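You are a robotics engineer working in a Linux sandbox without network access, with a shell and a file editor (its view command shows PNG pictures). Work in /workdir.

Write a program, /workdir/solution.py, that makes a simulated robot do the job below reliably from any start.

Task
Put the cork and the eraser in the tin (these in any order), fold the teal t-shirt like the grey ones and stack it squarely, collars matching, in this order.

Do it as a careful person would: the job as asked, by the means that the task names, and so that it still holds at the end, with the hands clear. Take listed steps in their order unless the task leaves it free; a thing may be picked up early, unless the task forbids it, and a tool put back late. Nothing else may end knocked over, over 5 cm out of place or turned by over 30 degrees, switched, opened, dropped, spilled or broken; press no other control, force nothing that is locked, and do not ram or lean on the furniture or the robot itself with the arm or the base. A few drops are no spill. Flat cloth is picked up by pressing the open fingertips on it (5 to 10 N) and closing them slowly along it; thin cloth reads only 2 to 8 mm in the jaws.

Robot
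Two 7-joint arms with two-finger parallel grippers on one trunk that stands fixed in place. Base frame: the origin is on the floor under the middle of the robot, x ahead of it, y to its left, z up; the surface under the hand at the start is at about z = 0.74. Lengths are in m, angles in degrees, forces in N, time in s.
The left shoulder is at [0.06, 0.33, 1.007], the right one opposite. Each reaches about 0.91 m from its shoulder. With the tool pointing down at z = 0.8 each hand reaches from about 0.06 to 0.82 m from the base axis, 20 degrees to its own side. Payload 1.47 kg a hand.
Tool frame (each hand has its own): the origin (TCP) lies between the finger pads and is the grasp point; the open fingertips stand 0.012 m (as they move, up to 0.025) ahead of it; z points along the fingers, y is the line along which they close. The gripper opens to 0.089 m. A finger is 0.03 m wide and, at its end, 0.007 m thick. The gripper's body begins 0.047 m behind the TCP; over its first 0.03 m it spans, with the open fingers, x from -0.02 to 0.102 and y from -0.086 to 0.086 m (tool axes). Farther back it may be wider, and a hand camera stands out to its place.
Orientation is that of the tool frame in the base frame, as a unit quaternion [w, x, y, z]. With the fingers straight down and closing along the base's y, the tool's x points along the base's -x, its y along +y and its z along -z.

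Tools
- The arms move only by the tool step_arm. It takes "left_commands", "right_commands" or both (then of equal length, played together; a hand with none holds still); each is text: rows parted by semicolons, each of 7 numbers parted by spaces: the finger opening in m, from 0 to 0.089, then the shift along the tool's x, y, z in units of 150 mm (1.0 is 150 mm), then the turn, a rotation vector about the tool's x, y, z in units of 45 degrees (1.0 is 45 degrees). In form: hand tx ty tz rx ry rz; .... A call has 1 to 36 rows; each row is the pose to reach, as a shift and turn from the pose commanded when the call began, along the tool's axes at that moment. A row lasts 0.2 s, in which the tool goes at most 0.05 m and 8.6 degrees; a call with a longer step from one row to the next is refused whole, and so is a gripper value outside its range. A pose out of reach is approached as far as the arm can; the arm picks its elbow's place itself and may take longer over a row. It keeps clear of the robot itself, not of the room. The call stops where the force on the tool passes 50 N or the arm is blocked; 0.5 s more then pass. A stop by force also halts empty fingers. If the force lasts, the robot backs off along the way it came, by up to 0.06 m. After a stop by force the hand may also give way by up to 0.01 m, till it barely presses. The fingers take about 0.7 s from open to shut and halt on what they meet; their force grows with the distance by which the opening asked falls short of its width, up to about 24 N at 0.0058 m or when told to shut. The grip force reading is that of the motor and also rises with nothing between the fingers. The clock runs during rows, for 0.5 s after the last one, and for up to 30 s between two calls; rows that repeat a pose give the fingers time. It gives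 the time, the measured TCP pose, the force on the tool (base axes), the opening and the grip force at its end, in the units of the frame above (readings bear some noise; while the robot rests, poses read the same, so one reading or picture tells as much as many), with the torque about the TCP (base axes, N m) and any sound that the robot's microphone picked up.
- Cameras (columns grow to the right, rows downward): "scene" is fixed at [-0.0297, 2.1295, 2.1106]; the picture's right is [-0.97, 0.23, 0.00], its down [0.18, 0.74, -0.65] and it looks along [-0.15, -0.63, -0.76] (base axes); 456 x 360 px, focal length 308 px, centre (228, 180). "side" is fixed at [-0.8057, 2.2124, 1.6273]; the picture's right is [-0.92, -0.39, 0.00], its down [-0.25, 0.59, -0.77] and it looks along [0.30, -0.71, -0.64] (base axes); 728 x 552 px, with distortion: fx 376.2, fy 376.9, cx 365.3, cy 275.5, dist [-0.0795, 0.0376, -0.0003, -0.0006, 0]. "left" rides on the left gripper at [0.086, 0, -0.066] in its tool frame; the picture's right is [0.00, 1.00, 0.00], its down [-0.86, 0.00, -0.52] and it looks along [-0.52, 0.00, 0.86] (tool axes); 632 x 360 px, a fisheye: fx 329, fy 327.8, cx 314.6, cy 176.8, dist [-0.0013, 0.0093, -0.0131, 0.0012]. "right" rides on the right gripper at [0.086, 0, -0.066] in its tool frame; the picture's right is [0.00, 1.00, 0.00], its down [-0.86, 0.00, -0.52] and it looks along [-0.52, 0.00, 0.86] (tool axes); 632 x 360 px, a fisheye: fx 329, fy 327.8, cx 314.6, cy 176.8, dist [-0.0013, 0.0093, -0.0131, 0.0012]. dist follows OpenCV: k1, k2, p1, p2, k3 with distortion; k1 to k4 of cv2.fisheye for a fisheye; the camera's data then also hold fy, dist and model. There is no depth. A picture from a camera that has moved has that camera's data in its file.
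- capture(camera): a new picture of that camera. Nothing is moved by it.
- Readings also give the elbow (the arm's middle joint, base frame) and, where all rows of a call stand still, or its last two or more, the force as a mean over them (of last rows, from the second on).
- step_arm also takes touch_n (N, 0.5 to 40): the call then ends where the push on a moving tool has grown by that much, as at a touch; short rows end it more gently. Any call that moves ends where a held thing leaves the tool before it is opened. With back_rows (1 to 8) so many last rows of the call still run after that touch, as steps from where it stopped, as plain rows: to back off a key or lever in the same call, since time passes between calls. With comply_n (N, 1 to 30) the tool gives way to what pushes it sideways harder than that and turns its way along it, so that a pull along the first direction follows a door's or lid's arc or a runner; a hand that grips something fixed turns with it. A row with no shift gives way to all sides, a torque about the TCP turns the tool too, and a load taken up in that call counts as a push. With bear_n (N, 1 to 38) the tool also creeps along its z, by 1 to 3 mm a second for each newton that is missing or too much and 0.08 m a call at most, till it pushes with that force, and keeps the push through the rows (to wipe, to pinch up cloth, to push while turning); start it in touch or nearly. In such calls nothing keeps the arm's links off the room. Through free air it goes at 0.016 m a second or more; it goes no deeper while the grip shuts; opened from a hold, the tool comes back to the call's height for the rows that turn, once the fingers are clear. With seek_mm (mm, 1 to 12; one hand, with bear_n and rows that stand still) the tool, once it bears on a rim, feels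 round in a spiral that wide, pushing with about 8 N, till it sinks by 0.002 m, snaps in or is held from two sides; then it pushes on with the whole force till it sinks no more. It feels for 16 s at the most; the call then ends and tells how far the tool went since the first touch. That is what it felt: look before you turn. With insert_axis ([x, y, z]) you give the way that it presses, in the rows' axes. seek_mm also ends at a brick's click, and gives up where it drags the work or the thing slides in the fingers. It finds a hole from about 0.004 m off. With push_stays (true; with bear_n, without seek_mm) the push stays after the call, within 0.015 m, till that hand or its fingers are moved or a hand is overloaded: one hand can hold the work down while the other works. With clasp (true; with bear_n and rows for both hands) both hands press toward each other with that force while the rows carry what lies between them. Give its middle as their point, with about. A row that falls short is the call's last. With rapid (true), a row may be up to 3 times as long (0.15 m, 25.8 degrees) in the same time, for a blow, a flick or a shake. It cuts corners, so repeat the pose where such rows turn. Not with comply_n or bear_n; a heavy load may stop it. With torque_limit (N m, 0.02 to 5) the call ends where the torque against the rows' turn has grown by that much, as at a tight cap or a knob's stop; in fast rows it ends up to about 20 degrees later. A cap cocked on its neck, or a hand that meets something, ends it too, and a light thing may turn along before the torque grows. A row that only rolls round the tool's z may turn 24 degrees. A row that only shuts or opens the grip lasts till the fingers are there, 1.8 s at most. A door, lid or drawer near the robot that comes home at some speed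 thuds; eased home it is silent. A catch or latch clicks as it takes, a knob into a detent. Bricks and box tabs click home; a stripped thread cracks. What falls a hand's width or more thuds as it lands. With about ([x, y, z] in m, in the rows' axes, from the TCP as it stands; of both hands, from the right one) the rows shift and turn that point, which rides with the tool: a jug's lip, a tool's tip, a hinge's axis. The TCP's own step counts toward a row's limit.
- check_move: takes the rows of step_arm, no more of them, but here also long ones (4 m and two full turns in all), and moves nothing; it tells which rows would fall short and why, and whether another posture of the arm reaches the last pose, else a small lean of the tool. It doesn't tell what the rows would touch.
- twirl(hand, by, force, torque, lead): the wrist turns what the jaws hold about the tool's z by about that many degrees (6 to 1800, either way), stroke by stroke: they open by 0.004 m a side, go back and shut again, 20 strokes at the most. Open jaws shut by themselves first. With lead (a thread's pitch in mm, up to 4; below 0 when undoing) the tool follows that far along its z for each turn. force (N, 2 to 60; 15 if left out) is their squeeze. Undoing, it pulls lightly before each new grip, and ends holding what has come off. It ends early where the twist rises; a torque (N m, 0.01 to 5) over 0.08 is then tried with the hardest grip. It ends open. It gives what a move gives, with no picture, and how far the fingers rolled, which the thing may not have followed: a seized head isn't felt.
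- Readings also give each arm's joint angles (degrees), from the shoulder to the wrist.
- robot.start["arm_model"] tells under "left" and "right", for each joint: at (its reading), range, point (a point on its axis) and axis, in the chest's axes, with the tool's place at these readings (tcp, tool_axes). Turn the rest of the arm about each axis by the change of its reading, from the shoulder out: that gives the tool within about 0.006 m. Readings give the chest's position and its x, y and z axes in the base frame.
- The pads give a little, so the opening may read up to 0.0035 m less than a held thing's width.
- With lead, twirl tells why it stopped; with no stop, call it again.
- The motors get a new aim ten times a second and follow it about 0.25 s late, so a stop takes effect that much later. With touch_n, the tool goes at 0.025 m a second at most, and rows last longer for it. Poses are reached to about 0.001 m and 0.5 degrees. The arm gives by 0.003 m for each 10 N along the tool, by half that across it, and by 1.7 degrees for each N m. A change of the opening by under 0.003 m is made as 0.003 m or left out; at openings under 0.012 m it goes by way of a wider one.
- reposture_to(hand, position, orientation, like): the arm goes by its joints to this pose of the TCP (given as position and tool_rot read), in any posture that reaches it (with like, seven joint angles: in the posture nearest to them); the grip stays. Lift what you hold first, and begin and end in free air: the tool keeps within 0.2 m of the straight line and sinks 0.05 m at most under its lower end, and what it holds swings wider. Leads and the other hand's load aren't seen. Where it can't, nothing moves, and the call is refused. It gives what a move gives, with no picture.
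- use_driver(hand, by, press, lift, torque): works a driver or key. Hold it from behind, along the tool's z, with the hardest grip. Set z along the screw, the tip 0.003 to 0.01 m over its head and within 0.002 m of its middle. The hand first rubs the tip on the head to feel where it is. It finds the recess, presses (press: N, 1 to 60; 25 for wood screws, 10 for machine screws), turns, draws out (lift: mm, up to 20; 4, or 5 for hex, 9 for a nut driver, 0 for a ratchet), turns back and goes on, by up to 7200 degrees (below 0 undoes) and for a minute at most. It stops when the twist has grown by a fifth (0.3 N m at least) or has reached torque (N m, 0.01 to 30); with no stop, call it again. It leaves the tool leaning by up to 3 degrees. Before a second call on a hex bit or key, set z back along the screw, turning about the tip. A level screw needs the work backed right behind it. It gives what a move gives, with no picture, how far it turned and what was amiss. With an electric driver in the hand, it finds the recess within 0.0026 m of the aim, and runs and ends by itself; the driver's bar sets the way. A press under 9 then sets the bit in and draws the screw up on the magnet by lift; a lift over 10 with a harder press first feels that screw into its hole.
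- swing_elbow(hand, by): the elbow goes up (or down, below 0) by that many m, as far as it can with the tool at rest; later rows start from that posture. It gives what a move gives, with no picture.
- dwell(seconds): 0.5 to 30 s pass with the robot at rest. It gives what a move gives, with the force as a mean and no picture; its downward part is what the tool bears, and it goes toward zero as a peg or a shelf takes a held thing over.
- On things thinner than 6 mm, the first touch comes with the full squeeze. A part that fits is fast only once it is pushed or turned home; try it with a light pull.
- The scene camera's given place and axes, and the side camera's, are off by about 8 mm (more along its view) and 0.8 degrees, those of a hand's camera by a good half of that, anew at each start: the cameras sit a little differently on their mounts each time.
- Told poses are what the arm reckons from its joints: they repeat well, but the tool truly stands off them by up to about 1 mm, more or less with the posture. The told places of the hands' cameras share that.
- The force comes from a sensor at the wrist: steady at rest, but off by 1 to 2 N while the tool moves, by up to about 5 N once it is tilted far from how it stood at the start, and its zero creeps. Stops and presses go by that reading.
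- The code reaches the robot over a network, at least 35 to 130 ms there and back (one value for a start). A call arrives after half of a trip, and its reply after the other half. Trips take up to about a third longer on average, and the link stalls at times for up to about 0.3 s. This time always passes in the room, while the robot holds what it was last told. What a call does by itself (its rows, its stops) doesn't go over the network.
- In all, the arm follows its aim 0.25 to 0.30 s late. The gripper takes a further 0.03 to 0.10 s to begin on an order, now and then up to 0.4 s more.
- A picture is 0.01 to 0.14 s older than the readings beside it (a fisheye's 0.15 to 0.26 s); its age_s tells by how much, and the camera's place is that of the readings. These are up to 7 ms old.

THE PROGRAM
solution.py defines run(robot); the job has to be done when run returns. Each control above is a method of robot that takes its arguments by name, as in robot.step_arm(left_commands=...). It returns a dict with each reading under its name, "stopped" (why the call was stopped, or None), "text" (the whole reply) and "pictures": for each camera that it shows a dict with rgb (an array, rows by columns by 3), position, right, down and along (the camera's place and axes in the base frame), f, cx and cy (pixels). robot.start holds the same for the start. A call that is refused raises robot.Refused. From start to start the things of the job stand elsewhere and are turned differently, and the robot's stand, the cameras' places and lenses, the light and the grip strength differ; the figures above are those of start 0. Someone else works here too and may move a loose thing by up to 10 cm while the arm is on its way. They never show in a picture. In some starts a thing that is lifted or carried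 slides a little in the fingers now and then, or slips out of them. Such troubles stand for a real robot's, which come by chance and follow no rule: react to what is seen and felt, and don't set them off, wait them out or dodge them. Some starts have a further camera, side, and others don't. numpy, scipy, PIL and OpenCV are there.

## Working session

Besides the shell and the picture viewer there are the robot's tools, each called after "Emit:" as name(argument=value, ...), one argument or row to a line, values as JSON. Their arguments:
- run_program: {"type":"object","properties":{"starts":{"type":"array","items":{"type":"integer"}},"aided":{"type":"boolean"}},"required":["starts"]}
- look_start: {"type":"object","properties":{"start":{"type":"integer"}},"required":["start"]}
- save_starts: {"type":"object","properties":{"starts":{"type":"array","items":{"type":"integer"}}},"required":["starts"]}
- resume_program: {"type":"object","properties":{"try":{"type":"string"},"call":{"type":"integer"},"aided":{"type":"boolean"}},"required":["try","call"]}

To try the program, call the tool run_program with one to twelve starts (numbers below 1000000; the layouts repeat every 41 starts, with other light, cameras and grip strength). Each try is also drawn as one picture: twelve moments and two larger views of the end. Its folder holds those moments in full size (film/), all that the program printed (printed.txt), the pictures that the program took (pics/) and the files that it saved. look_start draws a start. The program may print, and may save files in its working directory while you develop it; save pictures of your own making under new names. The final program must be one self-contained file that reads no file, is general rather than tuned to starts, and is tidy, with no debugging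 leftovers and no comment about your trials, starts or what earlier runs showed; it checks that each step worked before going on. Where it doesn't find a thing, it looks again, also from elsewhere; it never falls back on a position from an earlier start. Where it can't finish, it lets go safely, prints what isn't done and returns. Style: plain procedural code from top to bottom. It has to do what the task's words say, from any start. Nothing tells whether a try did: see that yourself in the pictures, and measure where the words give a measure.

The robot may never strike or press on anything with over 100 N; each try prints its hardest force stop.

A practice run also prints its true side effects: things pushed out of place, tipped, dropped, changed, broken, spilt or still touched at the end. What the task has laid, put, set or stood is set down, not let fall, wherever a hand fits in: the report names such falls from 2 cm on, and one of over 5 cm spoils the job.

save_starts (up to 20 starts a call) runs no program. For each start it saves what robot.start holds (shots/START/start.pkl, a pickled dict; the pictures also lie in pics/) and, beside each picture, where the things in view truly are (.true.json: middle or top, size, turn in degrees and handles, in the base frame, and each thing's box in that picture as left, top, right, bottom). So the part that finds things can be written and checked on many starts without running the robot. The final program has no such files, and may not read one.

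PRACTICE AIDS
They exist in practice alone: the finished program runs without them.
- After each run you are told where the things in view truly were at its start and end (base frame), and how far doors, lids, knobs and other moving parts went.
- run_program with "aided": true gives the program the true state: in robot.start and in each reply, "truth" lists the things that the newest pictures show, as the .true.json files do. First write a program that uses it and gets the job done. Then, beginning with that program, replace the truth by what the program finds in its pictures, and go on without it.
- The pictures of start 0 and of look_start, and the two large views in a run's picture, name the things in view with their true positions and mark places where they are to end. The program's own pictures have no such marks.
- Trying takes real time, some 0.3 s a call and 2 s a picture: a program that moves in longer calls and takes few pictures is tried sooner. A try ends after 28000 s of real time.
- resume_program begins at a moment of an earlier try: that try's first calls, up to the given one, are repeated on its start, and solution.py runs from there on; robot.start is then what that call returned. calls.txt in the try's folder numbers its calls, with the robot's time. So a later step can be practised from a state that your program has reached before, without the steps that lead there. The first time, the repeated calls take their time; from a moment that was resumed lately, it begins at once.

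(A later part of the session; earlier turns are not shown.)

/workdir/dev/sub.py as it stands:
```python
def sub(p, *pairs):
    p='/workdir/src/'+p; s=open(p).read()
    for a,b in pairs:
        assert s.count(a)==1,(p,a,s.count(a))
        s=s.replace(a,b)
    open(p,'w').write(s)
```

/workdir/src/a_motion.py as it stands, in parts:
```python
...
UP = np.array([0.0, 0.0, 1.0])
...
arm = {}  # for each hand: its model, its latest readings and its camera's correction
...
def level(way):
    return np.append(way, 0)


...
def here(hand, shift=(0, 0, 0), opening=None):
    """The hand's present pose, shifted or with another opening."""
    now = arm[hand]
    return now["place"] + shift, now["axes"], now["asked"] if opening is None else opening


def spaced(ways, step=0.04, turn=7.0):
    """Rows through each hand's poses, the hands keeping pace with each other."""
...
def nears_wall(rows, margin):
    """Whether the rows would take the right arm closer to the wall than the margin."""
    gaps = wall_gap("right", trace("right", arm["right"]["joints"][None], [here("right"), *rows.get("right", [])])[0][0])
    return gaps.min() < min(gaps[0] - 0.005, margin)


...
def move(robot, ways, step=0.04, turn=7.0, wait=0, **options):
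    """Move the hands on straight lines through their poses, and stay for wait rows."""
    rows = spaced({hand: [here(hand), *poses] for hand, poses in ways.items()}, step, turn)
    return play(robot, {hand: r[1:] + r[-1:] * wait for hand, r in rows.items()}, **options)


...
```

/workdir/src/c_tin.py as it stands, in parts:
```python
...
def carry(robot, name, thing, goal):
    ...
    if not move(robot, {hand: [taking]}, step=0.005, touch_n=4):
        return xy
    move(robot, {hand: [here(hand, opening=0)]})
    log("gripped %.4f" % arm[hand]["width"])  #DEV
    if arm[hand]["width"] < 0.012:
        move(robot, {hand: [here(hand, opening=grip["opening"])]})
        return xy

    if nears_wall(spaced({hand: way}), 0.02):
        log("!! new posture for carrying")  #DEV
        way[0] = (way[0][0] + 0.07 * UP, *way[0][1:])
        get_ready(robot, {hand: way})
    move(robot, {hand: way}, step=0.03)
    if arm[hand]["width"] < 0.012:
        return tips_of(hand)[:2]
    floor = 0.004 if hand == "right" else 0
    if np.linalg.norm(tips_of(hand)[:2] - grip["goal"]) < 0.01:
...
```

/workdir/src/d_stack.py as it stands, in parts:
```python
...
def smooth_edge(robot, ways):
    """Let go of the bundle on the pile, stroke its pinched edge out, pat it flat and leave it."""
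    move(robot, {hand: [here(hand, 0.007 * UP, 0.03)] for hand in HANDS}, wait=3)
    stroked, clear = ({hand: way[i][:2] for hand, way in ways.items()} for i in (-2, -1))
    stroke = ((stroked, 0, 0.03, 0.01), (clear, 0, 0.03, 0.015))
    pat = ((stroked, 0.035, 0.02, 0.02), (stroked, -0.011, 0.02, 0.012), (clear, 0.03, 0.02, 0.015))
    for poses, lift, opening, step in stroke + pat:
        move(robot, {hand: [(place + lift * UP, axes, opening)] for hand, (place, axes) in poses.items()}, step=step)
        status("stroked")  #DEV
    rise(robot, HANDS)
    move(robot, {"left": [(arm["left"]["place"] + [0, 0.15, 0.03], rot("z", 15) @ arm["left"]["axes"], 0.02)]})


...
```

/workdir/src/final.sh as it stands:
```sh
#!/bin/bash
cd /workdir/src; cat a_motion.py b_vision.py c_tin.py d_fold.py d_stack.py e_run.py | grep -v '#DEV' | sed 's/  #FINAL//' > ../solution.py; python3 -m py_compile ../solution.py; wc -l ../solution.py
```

View /workdir/dev/m.jpg

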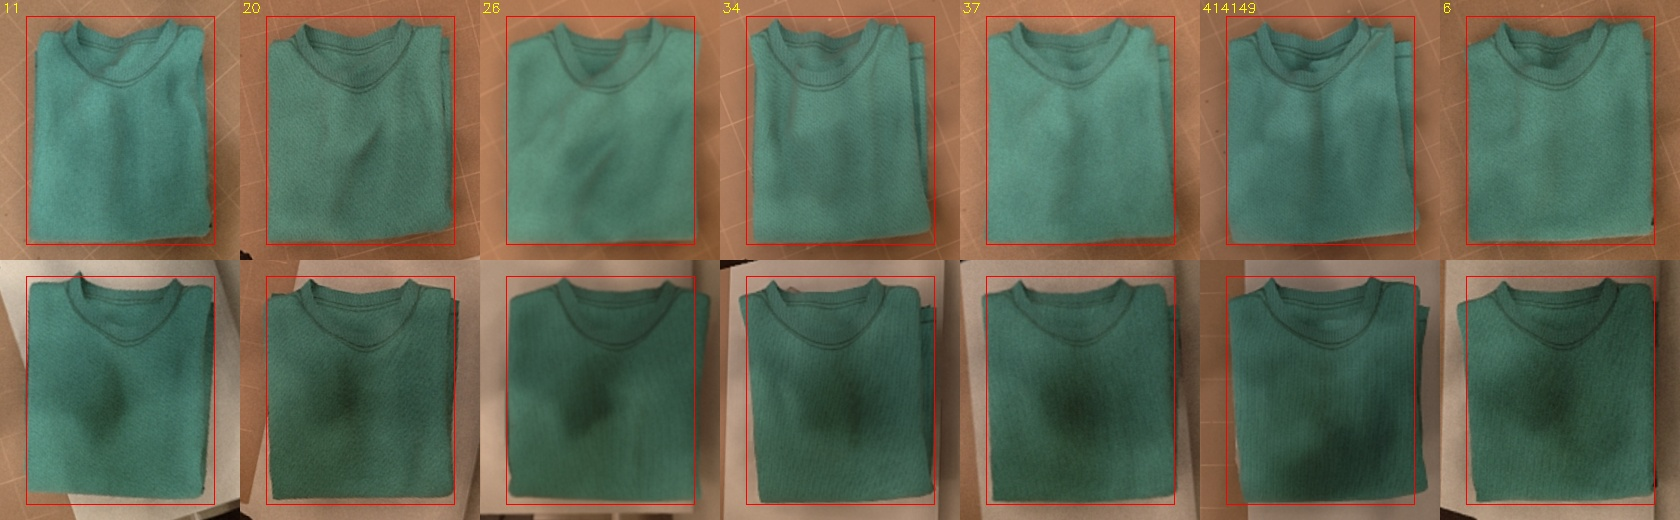

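```bash
cd /workdir; grep -n -A22 ' haul ' runs/071_start26/log.txt | cut -c1-200 | tail -30; echo; sed -n '/checkpoint survey/,/checkpoint tin/p' runs/071_start34/log.txt | cut -c1-170 | head -60; echo; grep 'cloth\|left  \|pinched\|over' runs/071_start37/log.txt | cut -c1-190 | sed -n 3,30p
```

```text
169: 281.6 haul 44 0.02 (14, 12) 0.06
170: 281.6 haul 44 0.02 (9, 17) 0.0
171- 281.6 plan ['left', 'right'] 0.00 gap 0.040 wall 0.056 faults 0.00 0.00
172- 281.6 swing left 0.00 low 0.121 0.102 0.102 wall 0.357 stray 0.020 2
173- 287.6 swing right 0.00 low 0.121 0.102 0.102 wall 0.048 stray 0.073 2
174- 290.3 picture v22
175- 290.3 still there? 287 [0.0014 0.0057 0.0112]
176- 296.7 pressed | l tip=[ 0.3123 -0.0714  0.0064] F=[-2.1  0.1  5.8] w=0.0548 | r tip=[ 0.4335 -0.1327  0.0088] F=[-1.5 -0.4  6.3] w=0.0539
177- 299.3 pinched | l tip=[ 0.3256 -0.0483  0.008 ] F=[-1.  -2.2  5.1] w=0.0093 | r tip=[ 0.4462 -0.1094  0.0096] F=[-1.1 -1.2  5.7] w=0.0099
178- 305.8 hauled 25 | l tip=[ 0.2662 -0.4188  0.0648] F=[ 1.2 -1.   0.3] w=0.0084 | r tip=[ 0.4067 -0.4287  0.065 ] F=[-1.8  0.8 -0.3] w=0.0087
179- 308.4 stroked | l tip=[ 0.2663 -0.4377  0.0726] F=[-0.1 -0.5  0.4] w=0.0296 | r tip=[ 0.4084 -0.4539  0.0723] F=[ 0.   0.  -0.6] w=0.0299
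180- 310.1 !! left hand out of reach, approached as far as the arm can: row 5 (row 5: the arm would meet the other arm; short by 0.005 m and 0.0 degrees)
181- 310.1 stroked | l tip=[ 0.2601 -0.4128  0.1255] F=[-0.2 -0.8  0.2] w=0.0296 | r tip=[ 0.42   -0.4324  0.1355] F=[ 0.1  0.4 -0.5] w=0.0299
182- 311.2 stroked | l tip=[ 0.2662 -0.439   0.1069] F=[-0.5 -0.8  0.1] w=0.0203 | r tip=[ 0.4076 -0.4537  0.1056] F=[-0.1  0.2  0.1] w=0.0203
183- 312.6 stroked | l tip=[ 0.2665 -0.4389  0.0625] F=[ 0.  -0.4  1.9] w=0.0203 | r tip=[ 0.4084 -0.4534  0.062 ] F=[-0.4 -0.1  1. ] w=0.0203
184- 315.0 !! left hand out of reach, approached as far as the arm can: row 6 (row 6: the arm would meet the other arm; short by 0.016 m and 0.0 degrees)
185- 315.0    elbow right off 0.070 wall 0.023 [-111.  -25.  109.  137.  -11.   52.    8.] [-89. -15.  88. 130. -18.  68.  11.] [-125.   -1.  128.  129.  -31.   74.   22.]
186- 315.0 play ended: short 0.0321 
187- 315.0 stroked | l tip=[ 0.2623 -0.42    0.1293] F=[-0.3 -1.1  0.1] w=0.0203 | r tip=[ 0.418  -0.4364  0.1491] F=[-0.2  0.2 -0.5] w=0.0203
188- 316.6 == checkpoint drawn
189- 316.6 swing right 0.00 low 0.121 0.121 0.121 wall 0.023 stray 0.064 2
190- 316.6 refused right [-125.   -1.  128.  129.  -31.   74.   22.] [-10. -25.  14.  81.   7. 124. -24.]
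191- 316.6 swing right 0.00 low 0.121 0.121 0.121 wall 0.023 stray 0.010 1
192- 316.6 refused right [-125.   -1.  128.  129.  -31.   74.   22.] [-61. -23.  65. 106.  -4. 103.  -3.]

  26.0 == checkpoint survey
  26.0 plan ['left'] 0.00 gap 0.199 wall 0.032 faults 0.00 0.00
  26.0 swing left 0.00 low 0.122 0.122 0.122 wall 0.187 stray 0.016 2
  32.5 picture v06
  32.5 tin {'middle': array([ 0.6448, -0.3427]), 'yaw': 68, 'score': 0.96525484}
  32.5 swing left 0.64 low 0.122 0.122 0.122 wall 0.199 stray 0.319 2
  32.5 swing left 0.00 low 0.122 0.122 0.122 wall 0.199 stray 0.103 1
  35.1 swing left 0.00 low 0.122 0.122 0.122 wall 0.677 stray 0.077 1
  36.6 grip 1 right 0.0
  36.6 plan ['right'] 0.00 gap 0.325 wall 0.078 faults 0.00 0.00
  36.6 swing right 0.00 low 0.122 0.111 0.111 wall 0.032 stray 0.102 2
  40.5 hover cork [ 0.295  -0.2167] {'middle': array([ 0.295 , -0.2167]), 'yaw': 135.41205596923828, 'rank': 0.7083333333333334} opening 0.06
  41.5 low {'middle': array([ 0.295 , -0.2167]), 'yaw': 135.41205596923828, 'rank': 0.7083333333333334}
  44.2    elbow right off 0.031 wall 0.112 [-23. -39.  58. 166.  47.  48. -34.] [-30. -27.  68. 168.  50.  34. -34.] [-23. -22.  61. 169.  42.  29. -28.]
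  45.5 gripped 0.0272
  45.5 !! rows would meet the wall
  51.2 play ended: short 0.0036 stopped in row 9 (right hand): the force on the tool changed by as much as was asked; the commanded pose now lies on the row's line, as fa
  51.2 set down at -0.0045
  54.9 swing right 0.00 low 0.122 0.122 0.122 wall 0.047 stray 0.085 2
  57.5 plan ['left'] 0.00 gap 0.203 wall 0.049 faults 0.00 0.00
  57.5 swing left 0.62 low 0.122 0.122 0.122 wall 0.206 stray 0.314 2
  57.5 swing left 0.00 low 0.122 0.122 0.122 wall 0.680 stray 0.077 1
  60.0 swing left 0.00 low 0.122 0.122 0.122 wall 0.206 stray 0.098 1
  62.9 picture v07
  62.9 tin {'middle': array([ 0.6414, -0.341 ]), 'yaw': 68, 'score': 0.9640014}
  62.9 after carry cork [ 0.295  -0.2167] None
  62.9 plan ['left'] 0.00 gap 0.081 wall 0.048 faults 0.00 0.00
  62.9 swing left 0.00 low 0.122 0.122 0.122 wall 0.178 stray 0.056 2
  66.8 picture v08
  66.8 swing left 0.42 low 0.122 0.122 0.122 wall 0.235 stray 0.275 2
  66.8 swing left 0.00 low 0.122 0.122 0.122 wall 0.235 stray 0.079 1
  69.0 swing left 0.00 low 0.122 0.122 0.122 wall 0.657 stray 0.061 1
  71.5 grip 1 right 0.0
  71.5 plan ['right'] 0.00 gap 0.325 wall 0.080 faults 0.00 0.00
  71.5 swing right 0.00 low 0.122 0.111 0.111 wall 0.048 stray 0.099 2
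  75.4 hover cork [ 0.2938 -0.217 ] {'middle': array([ 0.2938, -0.217 ]), 'yaw': 179.8281021118164, 'rank': 2.1976250730085805} opening 0.06
  76.4 low {'middle': array([ 0.2938, -0.217 ]), 'yaw': 179.8281021118164, 'rank': 2.1976250730085805}
  79.2    elbow right off 0.042 wall 0.107 [-23. -40.  58. 167.  47.  48. -33.] [-29. -27.  68. 168.  50.  34. -34.] [-20. -21.  56. 169.  39.  28. -26.]
  80.5 gripped 0.0272
  80.5 !! new posture for carrying
  81.7 plan ['right'] 0.00 gap 0.327 wall 0.079 faults 0.00 0.00
  81.7 swing right 0.00 low 0.122 0.122 0.122 wall 0.111 stray 0.001 2
  91.3 play ended: short 0.0080 stopped in row 6 (right hand): the force on the tool changed by as much as was asked; the commanded pose now lies on the row's line, as fa
  91.3 set down at -0.0001
  94.9 swing right 0.00 low 0.122 0.122 0.122 wall 0.047 stray 0.125 2
  98.2 plan ['left'] 0.00 gap 0.200 wall 0.048 faults 0.00 0.00
  98.2 swing left 0.61 low 0.122 0.122 0.122 wall 0.208 stray 0.312 2
  98.2 swing left 0.00 low 0.122 0.122 0.122 wall 0.681 stray 0.076 1
 100.0 swing left 0.00 low 0.122 0.122 0.122 wall 0.208 stray 0.096 1
 102.0 picture v09
 102.0 tin {'middle': array([ 0.6452, -0.3455]), 'yaw': 68, 'score': 0.9756102}
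 102.0 after carry cork [ 0.6287 -0.3725] {'middle': array([ 0.6296, -0.3775]), 'yaw': 130.2783088684082, 'rank': 0.9730263822933949}
 102.0 swing left 0.62 low 0.122 0.122 0.122 wall 0.208 stray 0.313 2
 102.0 swing left 0.00 low 0.122 0.122 0.122 wall 0.208 stray 0.096 1
 104.5 swing left 0.00 low 0.122 0.122 0.122 wall 0.677 stray 0.076 1
 106.4 grip 1 right 29.0
 106.4 plan ['right'] 0.00 gap 0.118 wall 0.066 faults 0.00 0.00
 106.4 swing right 0.01 low 0.122 0.108 0.108 wall 0.034 stray 0.193 2
 110.3 hover eraser [0.3494 0.3476] {'middle': array([0.3494, 0.3476]), 'yaw': 145.62075805664062, 'rank': 0.7916666666666666} opening 0.07
 111.3 low {'middle': array([0.3494, 0.3476]), 'yaw': 145.62075805664062, 'rank': 0.7916666666666666}

 106.9 cloth [0.2399 0.0713] yaw 0.1 len 0.4476 half 0.1654
 106.9    left  [165. 165. 166. 166. 166. 165. 214. 241. 258. 208. 130.] right [165. 165. 166. 166. 166. 165. 214. 241. 258. 210. 129.]
 123.1 pinched | l tip=[0.5734 0.2941 0.0013] F=[-0.3  1.9  7. ] w=0.0036 | r tip=[0.2596 0.2093 0.0012] F=[-0.2  1.5  6.8] w=0.0045
 128.7 over | l tip=[0.571  0.0434 0.0137] F=[ 0.4 -0.5  0.2] w=0.0031 | r tip=[0.2597 0.1159 0.0128] F=[ 0.  -0.4  0.4] w=0.0039
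 143.7 cloth [0.2383 0.0397] yaw -0.5 len 0.4447 half 0.1283
 143.7    left  [128. 128. 128. 128. 129. 130. 130. 129. 130. 130. 129.] right [128. 128. 128. 128. 128. 128. 175. 203. 220. 169.  89.]
 157.6 pinched | l tip=[0.2501 0.6198 0.3274] F=[0.1 0.4 0. ] w=0.0888 | r tip=[ 0.5705 -0.1485  0.0013] F=[-0.9 -1.5  6.4] w=0.0028
 161.4 over | l tip=[0.2501 0.6199 0.3274] F=[0.1 0.2 0.1] w=0.0888 | r tip=[ 0.5668 -0.0579  0.0136] F=[-0.2 -0.5  0.2] w=0.0028
 172.5 cloth [0.2374 0.0375] yaw 0.2 len 0.4441 half 0.1290
 172.5    left  [128. 129. 129. 129. 129. 129. 129. 127. 127. 126. 124.] right [129. 129. 129. 129. 129. 129. 138. 138. 138. 137.  86.]
 187.2 pinched | l tip=[ 0.2581 -0.0628  0.0014] F=[ 0.  -1.2  6. ] w=0.0039 | r tip=[ 0.5729 -0.0679  0.003 ] F=[-0.3 -2.4  5.9] w=0.0045
 191.0 over | l tip=[0.2567 0.0303 0.0141] F=[0.5 0.1 0.3] w=0.0039 | r tip=[0.5687 0.0396 0.0257] F=[ 0.5 -0.2 -0.4] w=0.0039
 205.4 cloth [0.2369 0.0709] yaw 1.0 len 0.4455 half 0.0925
 205.4    left  [92. 93. 93. 93. 93. 92. 92. 89. 88. 87. 86.] right [90. 91. 92. 93. 94. 94. 94. 94. 95. 95. 94.]
 220.5 pinched | l tip=[0.6446 0.1398 0.0042] F=[ 1.7 -0.1  6.3] w=0.0020 | r tip=[0.6466 0.0076 0.0044] F=[ 1.3 -0.2  5.3] w=0.0000
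 239.0 cloth [0.6659 0.0745] yaw 180.2 len 0.4233 half 0.0915
 239.0    left  [88. 89. 90. 91. 91. 92. 92. 92. 92. 92.] right [88. 89. 89. 90. 91. 92. 92. 92. 92. 91.]
 240.5 cloth [0.2408 0.0731] yaw 0.0 len 0.4416 half 0.0942
 240.5    left  [93. 94. 94. 94. 94. 94. 94. 92. 92. 92. 89.] right [92. 94. 95. 95. 94. 94. 92. 92. 91. 91. 87.]
 255.8 pinched | l tip=[0.6432 0.1397 0.0046] F=[ 1.4 -0.2  6.1] w=0.0028 | r tip=[0.6438 0.0083 0.0051] F=[2.  0.7 5.8] w=0.0048
 265.6 over | l tip=[0.3162 0.1406 0.0269] F=[ 0.3 -0.5  0.6] w=0.0028 | r tip=[0.3159 0.0066 0.0249] F=[0.  0.3 0.8] w=0.0028
 278.0 cloth [0.491 0.076] yaw 178.8 len 0.2200 half 0.0920
 278.0    left  [95. 92. 92. 91. 92.] right [98. 93. 92. 92. 91.]
 319.9 cloth [0.4079 0.0148] yaw -27.3 len 0.2215 half 0.0921
 319.9    left  [95. 93. 92. 91. 93.] right [97. 93. 92. 92. 91.]
 334.7 pinched | l tip=[ 0.4194 -0.0447  0.0093] F=[ 0.3 -2.1  5.3] w=0.0092 | r tip=[ 0.5423 -0.0993  0.0096] F=[-1.4 -1.3  5.6] w=0.0092
 360.2    left  [92. 93. 95. 96. 99.] right [93. 94. 95. 96. 98.]
```

```bash
cd /workdir/dev; python3 - <<'E'
from sub import sub
sub('c_tin.py',('if nears_wall(spaced({hand: way}), 0.02):','if nears_wall(spaced({hand: [here(hand), *way]}, 0.03), 0.02):'))
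sub('d_stack.py',('(clear, 0.03, 0.02, 0.015))','(clear, 0, 0.02, 0.015))'))
E
cd ../src; for f in a_motion.py b_vision.py c_tin.py d_fold.py d_stack.py e_run.py; do python3 - "$f" <<'E'
import sys
f=sys.argv[1]; s=open(f).read().strip('\n')+'\n'
open(f,'w').write(s if f=='a_motion.py' else '\n\n'+s)
E
done; cd ..; bash src/final.sh; awk 'length>128{print FILENAME":"FNR": "length}' solution.py; grep -n -B3 -A2 '^# ------' solution.py | head -90; python3 -m pyflakes solution.py 2>&1 | head; grep -n 'DEV\|log(\|open(' solution.py; cd dev; (EYE=right python3 sim.py all 0 26 34 37 20 13 2>&1 | cut -c1-200)
```

```text
1319 ../solution.py
solution.py:210: 131
solution.py:241: 129
solution.py:336: 129
solution.py:955: 130
solution.py:971: 130
solution.py:1061: 131
solution.py:1129: 130
35-    """The job cannot go on."""
36-
37-
38:# ---------------------------------------------------------------- geometry
39-
40-def rot(axis, angle):
--
101-    return rows
102-
103-
104:# ---------------------------------------------------------------- the arms' postures
105-
106-def shoulder(hand):
--
231-    return best[1:]
232-
233-
234:# ---------------------------------------------------------------- moving
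235-
236-def note(reply):
--
362-    return tipped, angle
363-
364-
365:# ---------------------------------------------------------------- cameras
366-
367-def mounted(picture, fix):
--
499-    return x[:6]
500-
501-
502:# ---------------------------------------------------------------- finding things
503-
504-def hues(view):
--
686-    return len(seen) > 20 and np.median(gaps) < 0.008
687-
688-
689:# ---------------------------------------------------------------- looking round
690-
691-def survey(robot):
--
759-    raise Stuck(f"the {name} is not in sight")
760-
761-
762:# ---------------------------------------------------------------- the cork and the eraser
763-
764-def grips_for(hand, name, thing, goal):
--
896-    raise Stuck(f"the {name} did not get into the tin")
897-
898-
899:# ---------------------------------------------------------------- handling cloth
900-
901-def edge_grip(edge, way, camera, opening, dip=4, clear=0.004, splay=0):
--
1062-    move(robot, {"right": [here("right", 0.03 * UP)]}, step=0.015)
1063-
1064-
1065:# ---------------------------------------------------------------- folding the shirt
1066-
1067-def measure(robot, xy, lens, *shape):
--
1164-    return fold_collar(robot, shirt)
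1165-
1166-
1167:# ---------------------------------------------------------------- stacking
1168-
1169-def stage(robot, bundle):
--
1280-        raise Stuck("the t-shirt does not lie squarely on the pile")
1281-
1282-
1283:# ---------------------------------------------------------------- the job
1284-
1285-def let_go(robot):
python3.13: No module named pyflakes
405:    tone = np.log(colours + 8)
37 refused 0 of 41 | cork: grip 16 right 37.5 x
13 refused 0 of 40 | cork: swing right low 0.122 0.122 0.122 wall 0.009 stray 0.013
```

```bash
cd /workdir; for n in 210 241 336 955 971 1061 1129; do sed -n "$((n-1)),$((n+1))p" solution.py; echo ---; done
```

```text
    wall = wall_gap(hand, paths.reshape(-1, 7)).reshape(3, len(joints), -1).min((0, 2))
    faults = 40 * np.maximum(0.035 - wall, 0) + (np.maximum(8 - leeway, 0) / 8 + 400 * np.maximum(misses - 0.001, 0))[:len(joints)]
    rated = []
---
            w, x, y, z = reply[hand + "_tool_rot"]
            arm[hand].update(place=np.array(reply[hand + "_position"], float), axes=Rotation.from_quat([x, y, z, w]).as_matrix(),
                             joints=np.array(reply[hand + "_joint angles"], float), width=reply[hand + "_gripper_width"],
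---
def get_ready(robot, ways):
    """Bring the hands to the first pose of their ways, in postures that suit the whole ways; by way of their rest if need be."""
    rise(robot, ways)
---
    """Undo a pinch on the spot, the outer finger spreading the edge out again."""
    move(robot, {hand: [here(hand, 0.003 * UP - level(grip["way"]) * (grip["opening"] - arm[hand]["asked"]) / 2, grip["opening"])]
                 for hand, grip in grips.items()}, wait=2)
---
            break
        done = int(np.argmin(sum(np.linalg.norm([row[0] - arm[hand]["place"] for row in r], axis=1) for hand, r in rows.items())))
        held = [holds(hand) for hand in rows]
---
        for place, axes, opening in way[2:]:
            move(robot, {"right": [(np.append(place[:2], arm["right"]["place"][2]), axes, opening)]}, step=0.008, turn=5, bear_n=4)
    move(robot, {"right": [here("right", 0.03 * UP)]}, step=0.015)
---

    The strip is slid into reach for the pinch, and drawn out again so that the hem is clear of the table's edge and of the trunk.
    """
---
```

```bash
cd /workdir/dev; python3 - <<'E'
from sub import sub
sub('a_motion.py',
('''    faults = 40 * np.maximum(0.035 - wall, 0) + (np.maximum(8 - leeway, 0) / 8 + 400 * np.maximum(misses - 0.001, 0))[:len(joints)]
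''','''    strain = np.maximum(8 - leeway, 0) / 8 + 400 * np.maximum(misses - 0.001, 0)
    faults = 40 * np.maximum(0.035 - wall, 0) + strain[:len(joints)]
'''),
('''            arm[hand].update(place=np.array(reply[hand + "_position"], float), axes=Rotation.from_quat([x, y, z, w]).as_matrix(),
                             joints=np.array(reply[hand + "_joint angles"], float), width=reply[hand + "_gripper_width"],
                             force=np.array(reply[hand + "_force"], float))
''','''            place, joints, force = (np.array(reply[hand + key], float) for key in ("_position", "_joint angles", "_force"))
            arm[hand].update(place=place, axes=Rotation.from_quat([x, y, z, w]).as_matrix(), joints=joints, force=force,
                             width=reply[hand + "_gripper_width"])
'''),
('in postures that suit the whole ways; by way of their rest if need be."""','in postures that suit the whole ways; resting first if need be."""'))
sub('d_fold.py',
('''    move(robot, {hand: [here(hand, 0.003 * UP - level(grip["way"]) * (grip["opening"] - arm[hand]["asked"]) / 2, grip["opening"])]
                 for hand, grip in grips.items()}, wait=2)
''','''    spread = {hand: level(grip["way"]) * (grip["opening"] - arm[hand]["asked"]) / 2 for hand, grip in grips.items()}
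    move(robot, {hand: [here(hand, 0.003 * UP - spread[hand], grip["opening"])] for hand, grip in grips.items()}, wait=2)
'''),
('''        done = int(np.argmin(sum(np.linalg.norm([row[0] - arm[hand]["place"] for row in r], axis=1) for hand, r in rows.items())))
''','''        gaps = sum(np.linalg.norm([row[0] - arm[hand]["place"] for row in r], axis=1) for hand, r in rows.items())
        done = int(gaps.argmin())
'''),
('''            move(robot, {"right": [(np.append(place[:2], arm["right"]["place"][2]), axes, opening)]}, step=0.008, turn=5, bear_n=4)
''','''            place = np.append(place[:2], arm["right"]["place"][2])
            move(robot, {"right": [(place, axes, opening)]}, step=0.008, turn=5, bear_n=4)
'''))
sub('d_stack.py',("so that the hem is clear of the table's edge and of the trunk.","so that the hem clears the table's edge and the trunk."))
E
cd ..; bash src/final.sh; awk 'length>128{print FILENAME":"FNR": "length}' solution.py; python3 - <<'E'
import random,ast,builtins
random.seed(); print([random.randrange(100000,1000000) for _ in range(12)])
t=ast.parse(open('/workdir/solution.py').read())
defs={n.name for n in t.body if isinstance(n,(ast.FunctionDef,ast.ClassDef))}|{x.id for n in t.body if isinstance(n,ast.Assign) for x in n.targets}
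used={n.id for n in ast.walk(t) if isinstance(n,ast.Name) and isinstance(n.ctx,ast.Load)}
stored={n.id for n in ast.walk(t) if isinstance(n,ast.Name) and isinstance(n.ctx,ast.Store)}|{a.arg for n in ast.walk(t) if isinstance(n,ast.arguments) for a in n.args+[x for x in (n.vararg,n.kwarg) if x]}|{n.name for n in ast.walk(t) if isinstance(n,ast.FunctionDef)}
print('unused',defs-used,'undefined',used-defs-stored-set(dir(builtins)))
E
```

```text
1322 ../solution.py
[761068, 204296, 398091, 232338, 581643, 371940, 687713, 525294, 272043, 118580, 174940, 138428]
unused {'run'} undefined {'map_coordinates', 'Rotation', 'itertools', 'least_squares', 'minimize', 'np', 'why', 'cv2'}
```

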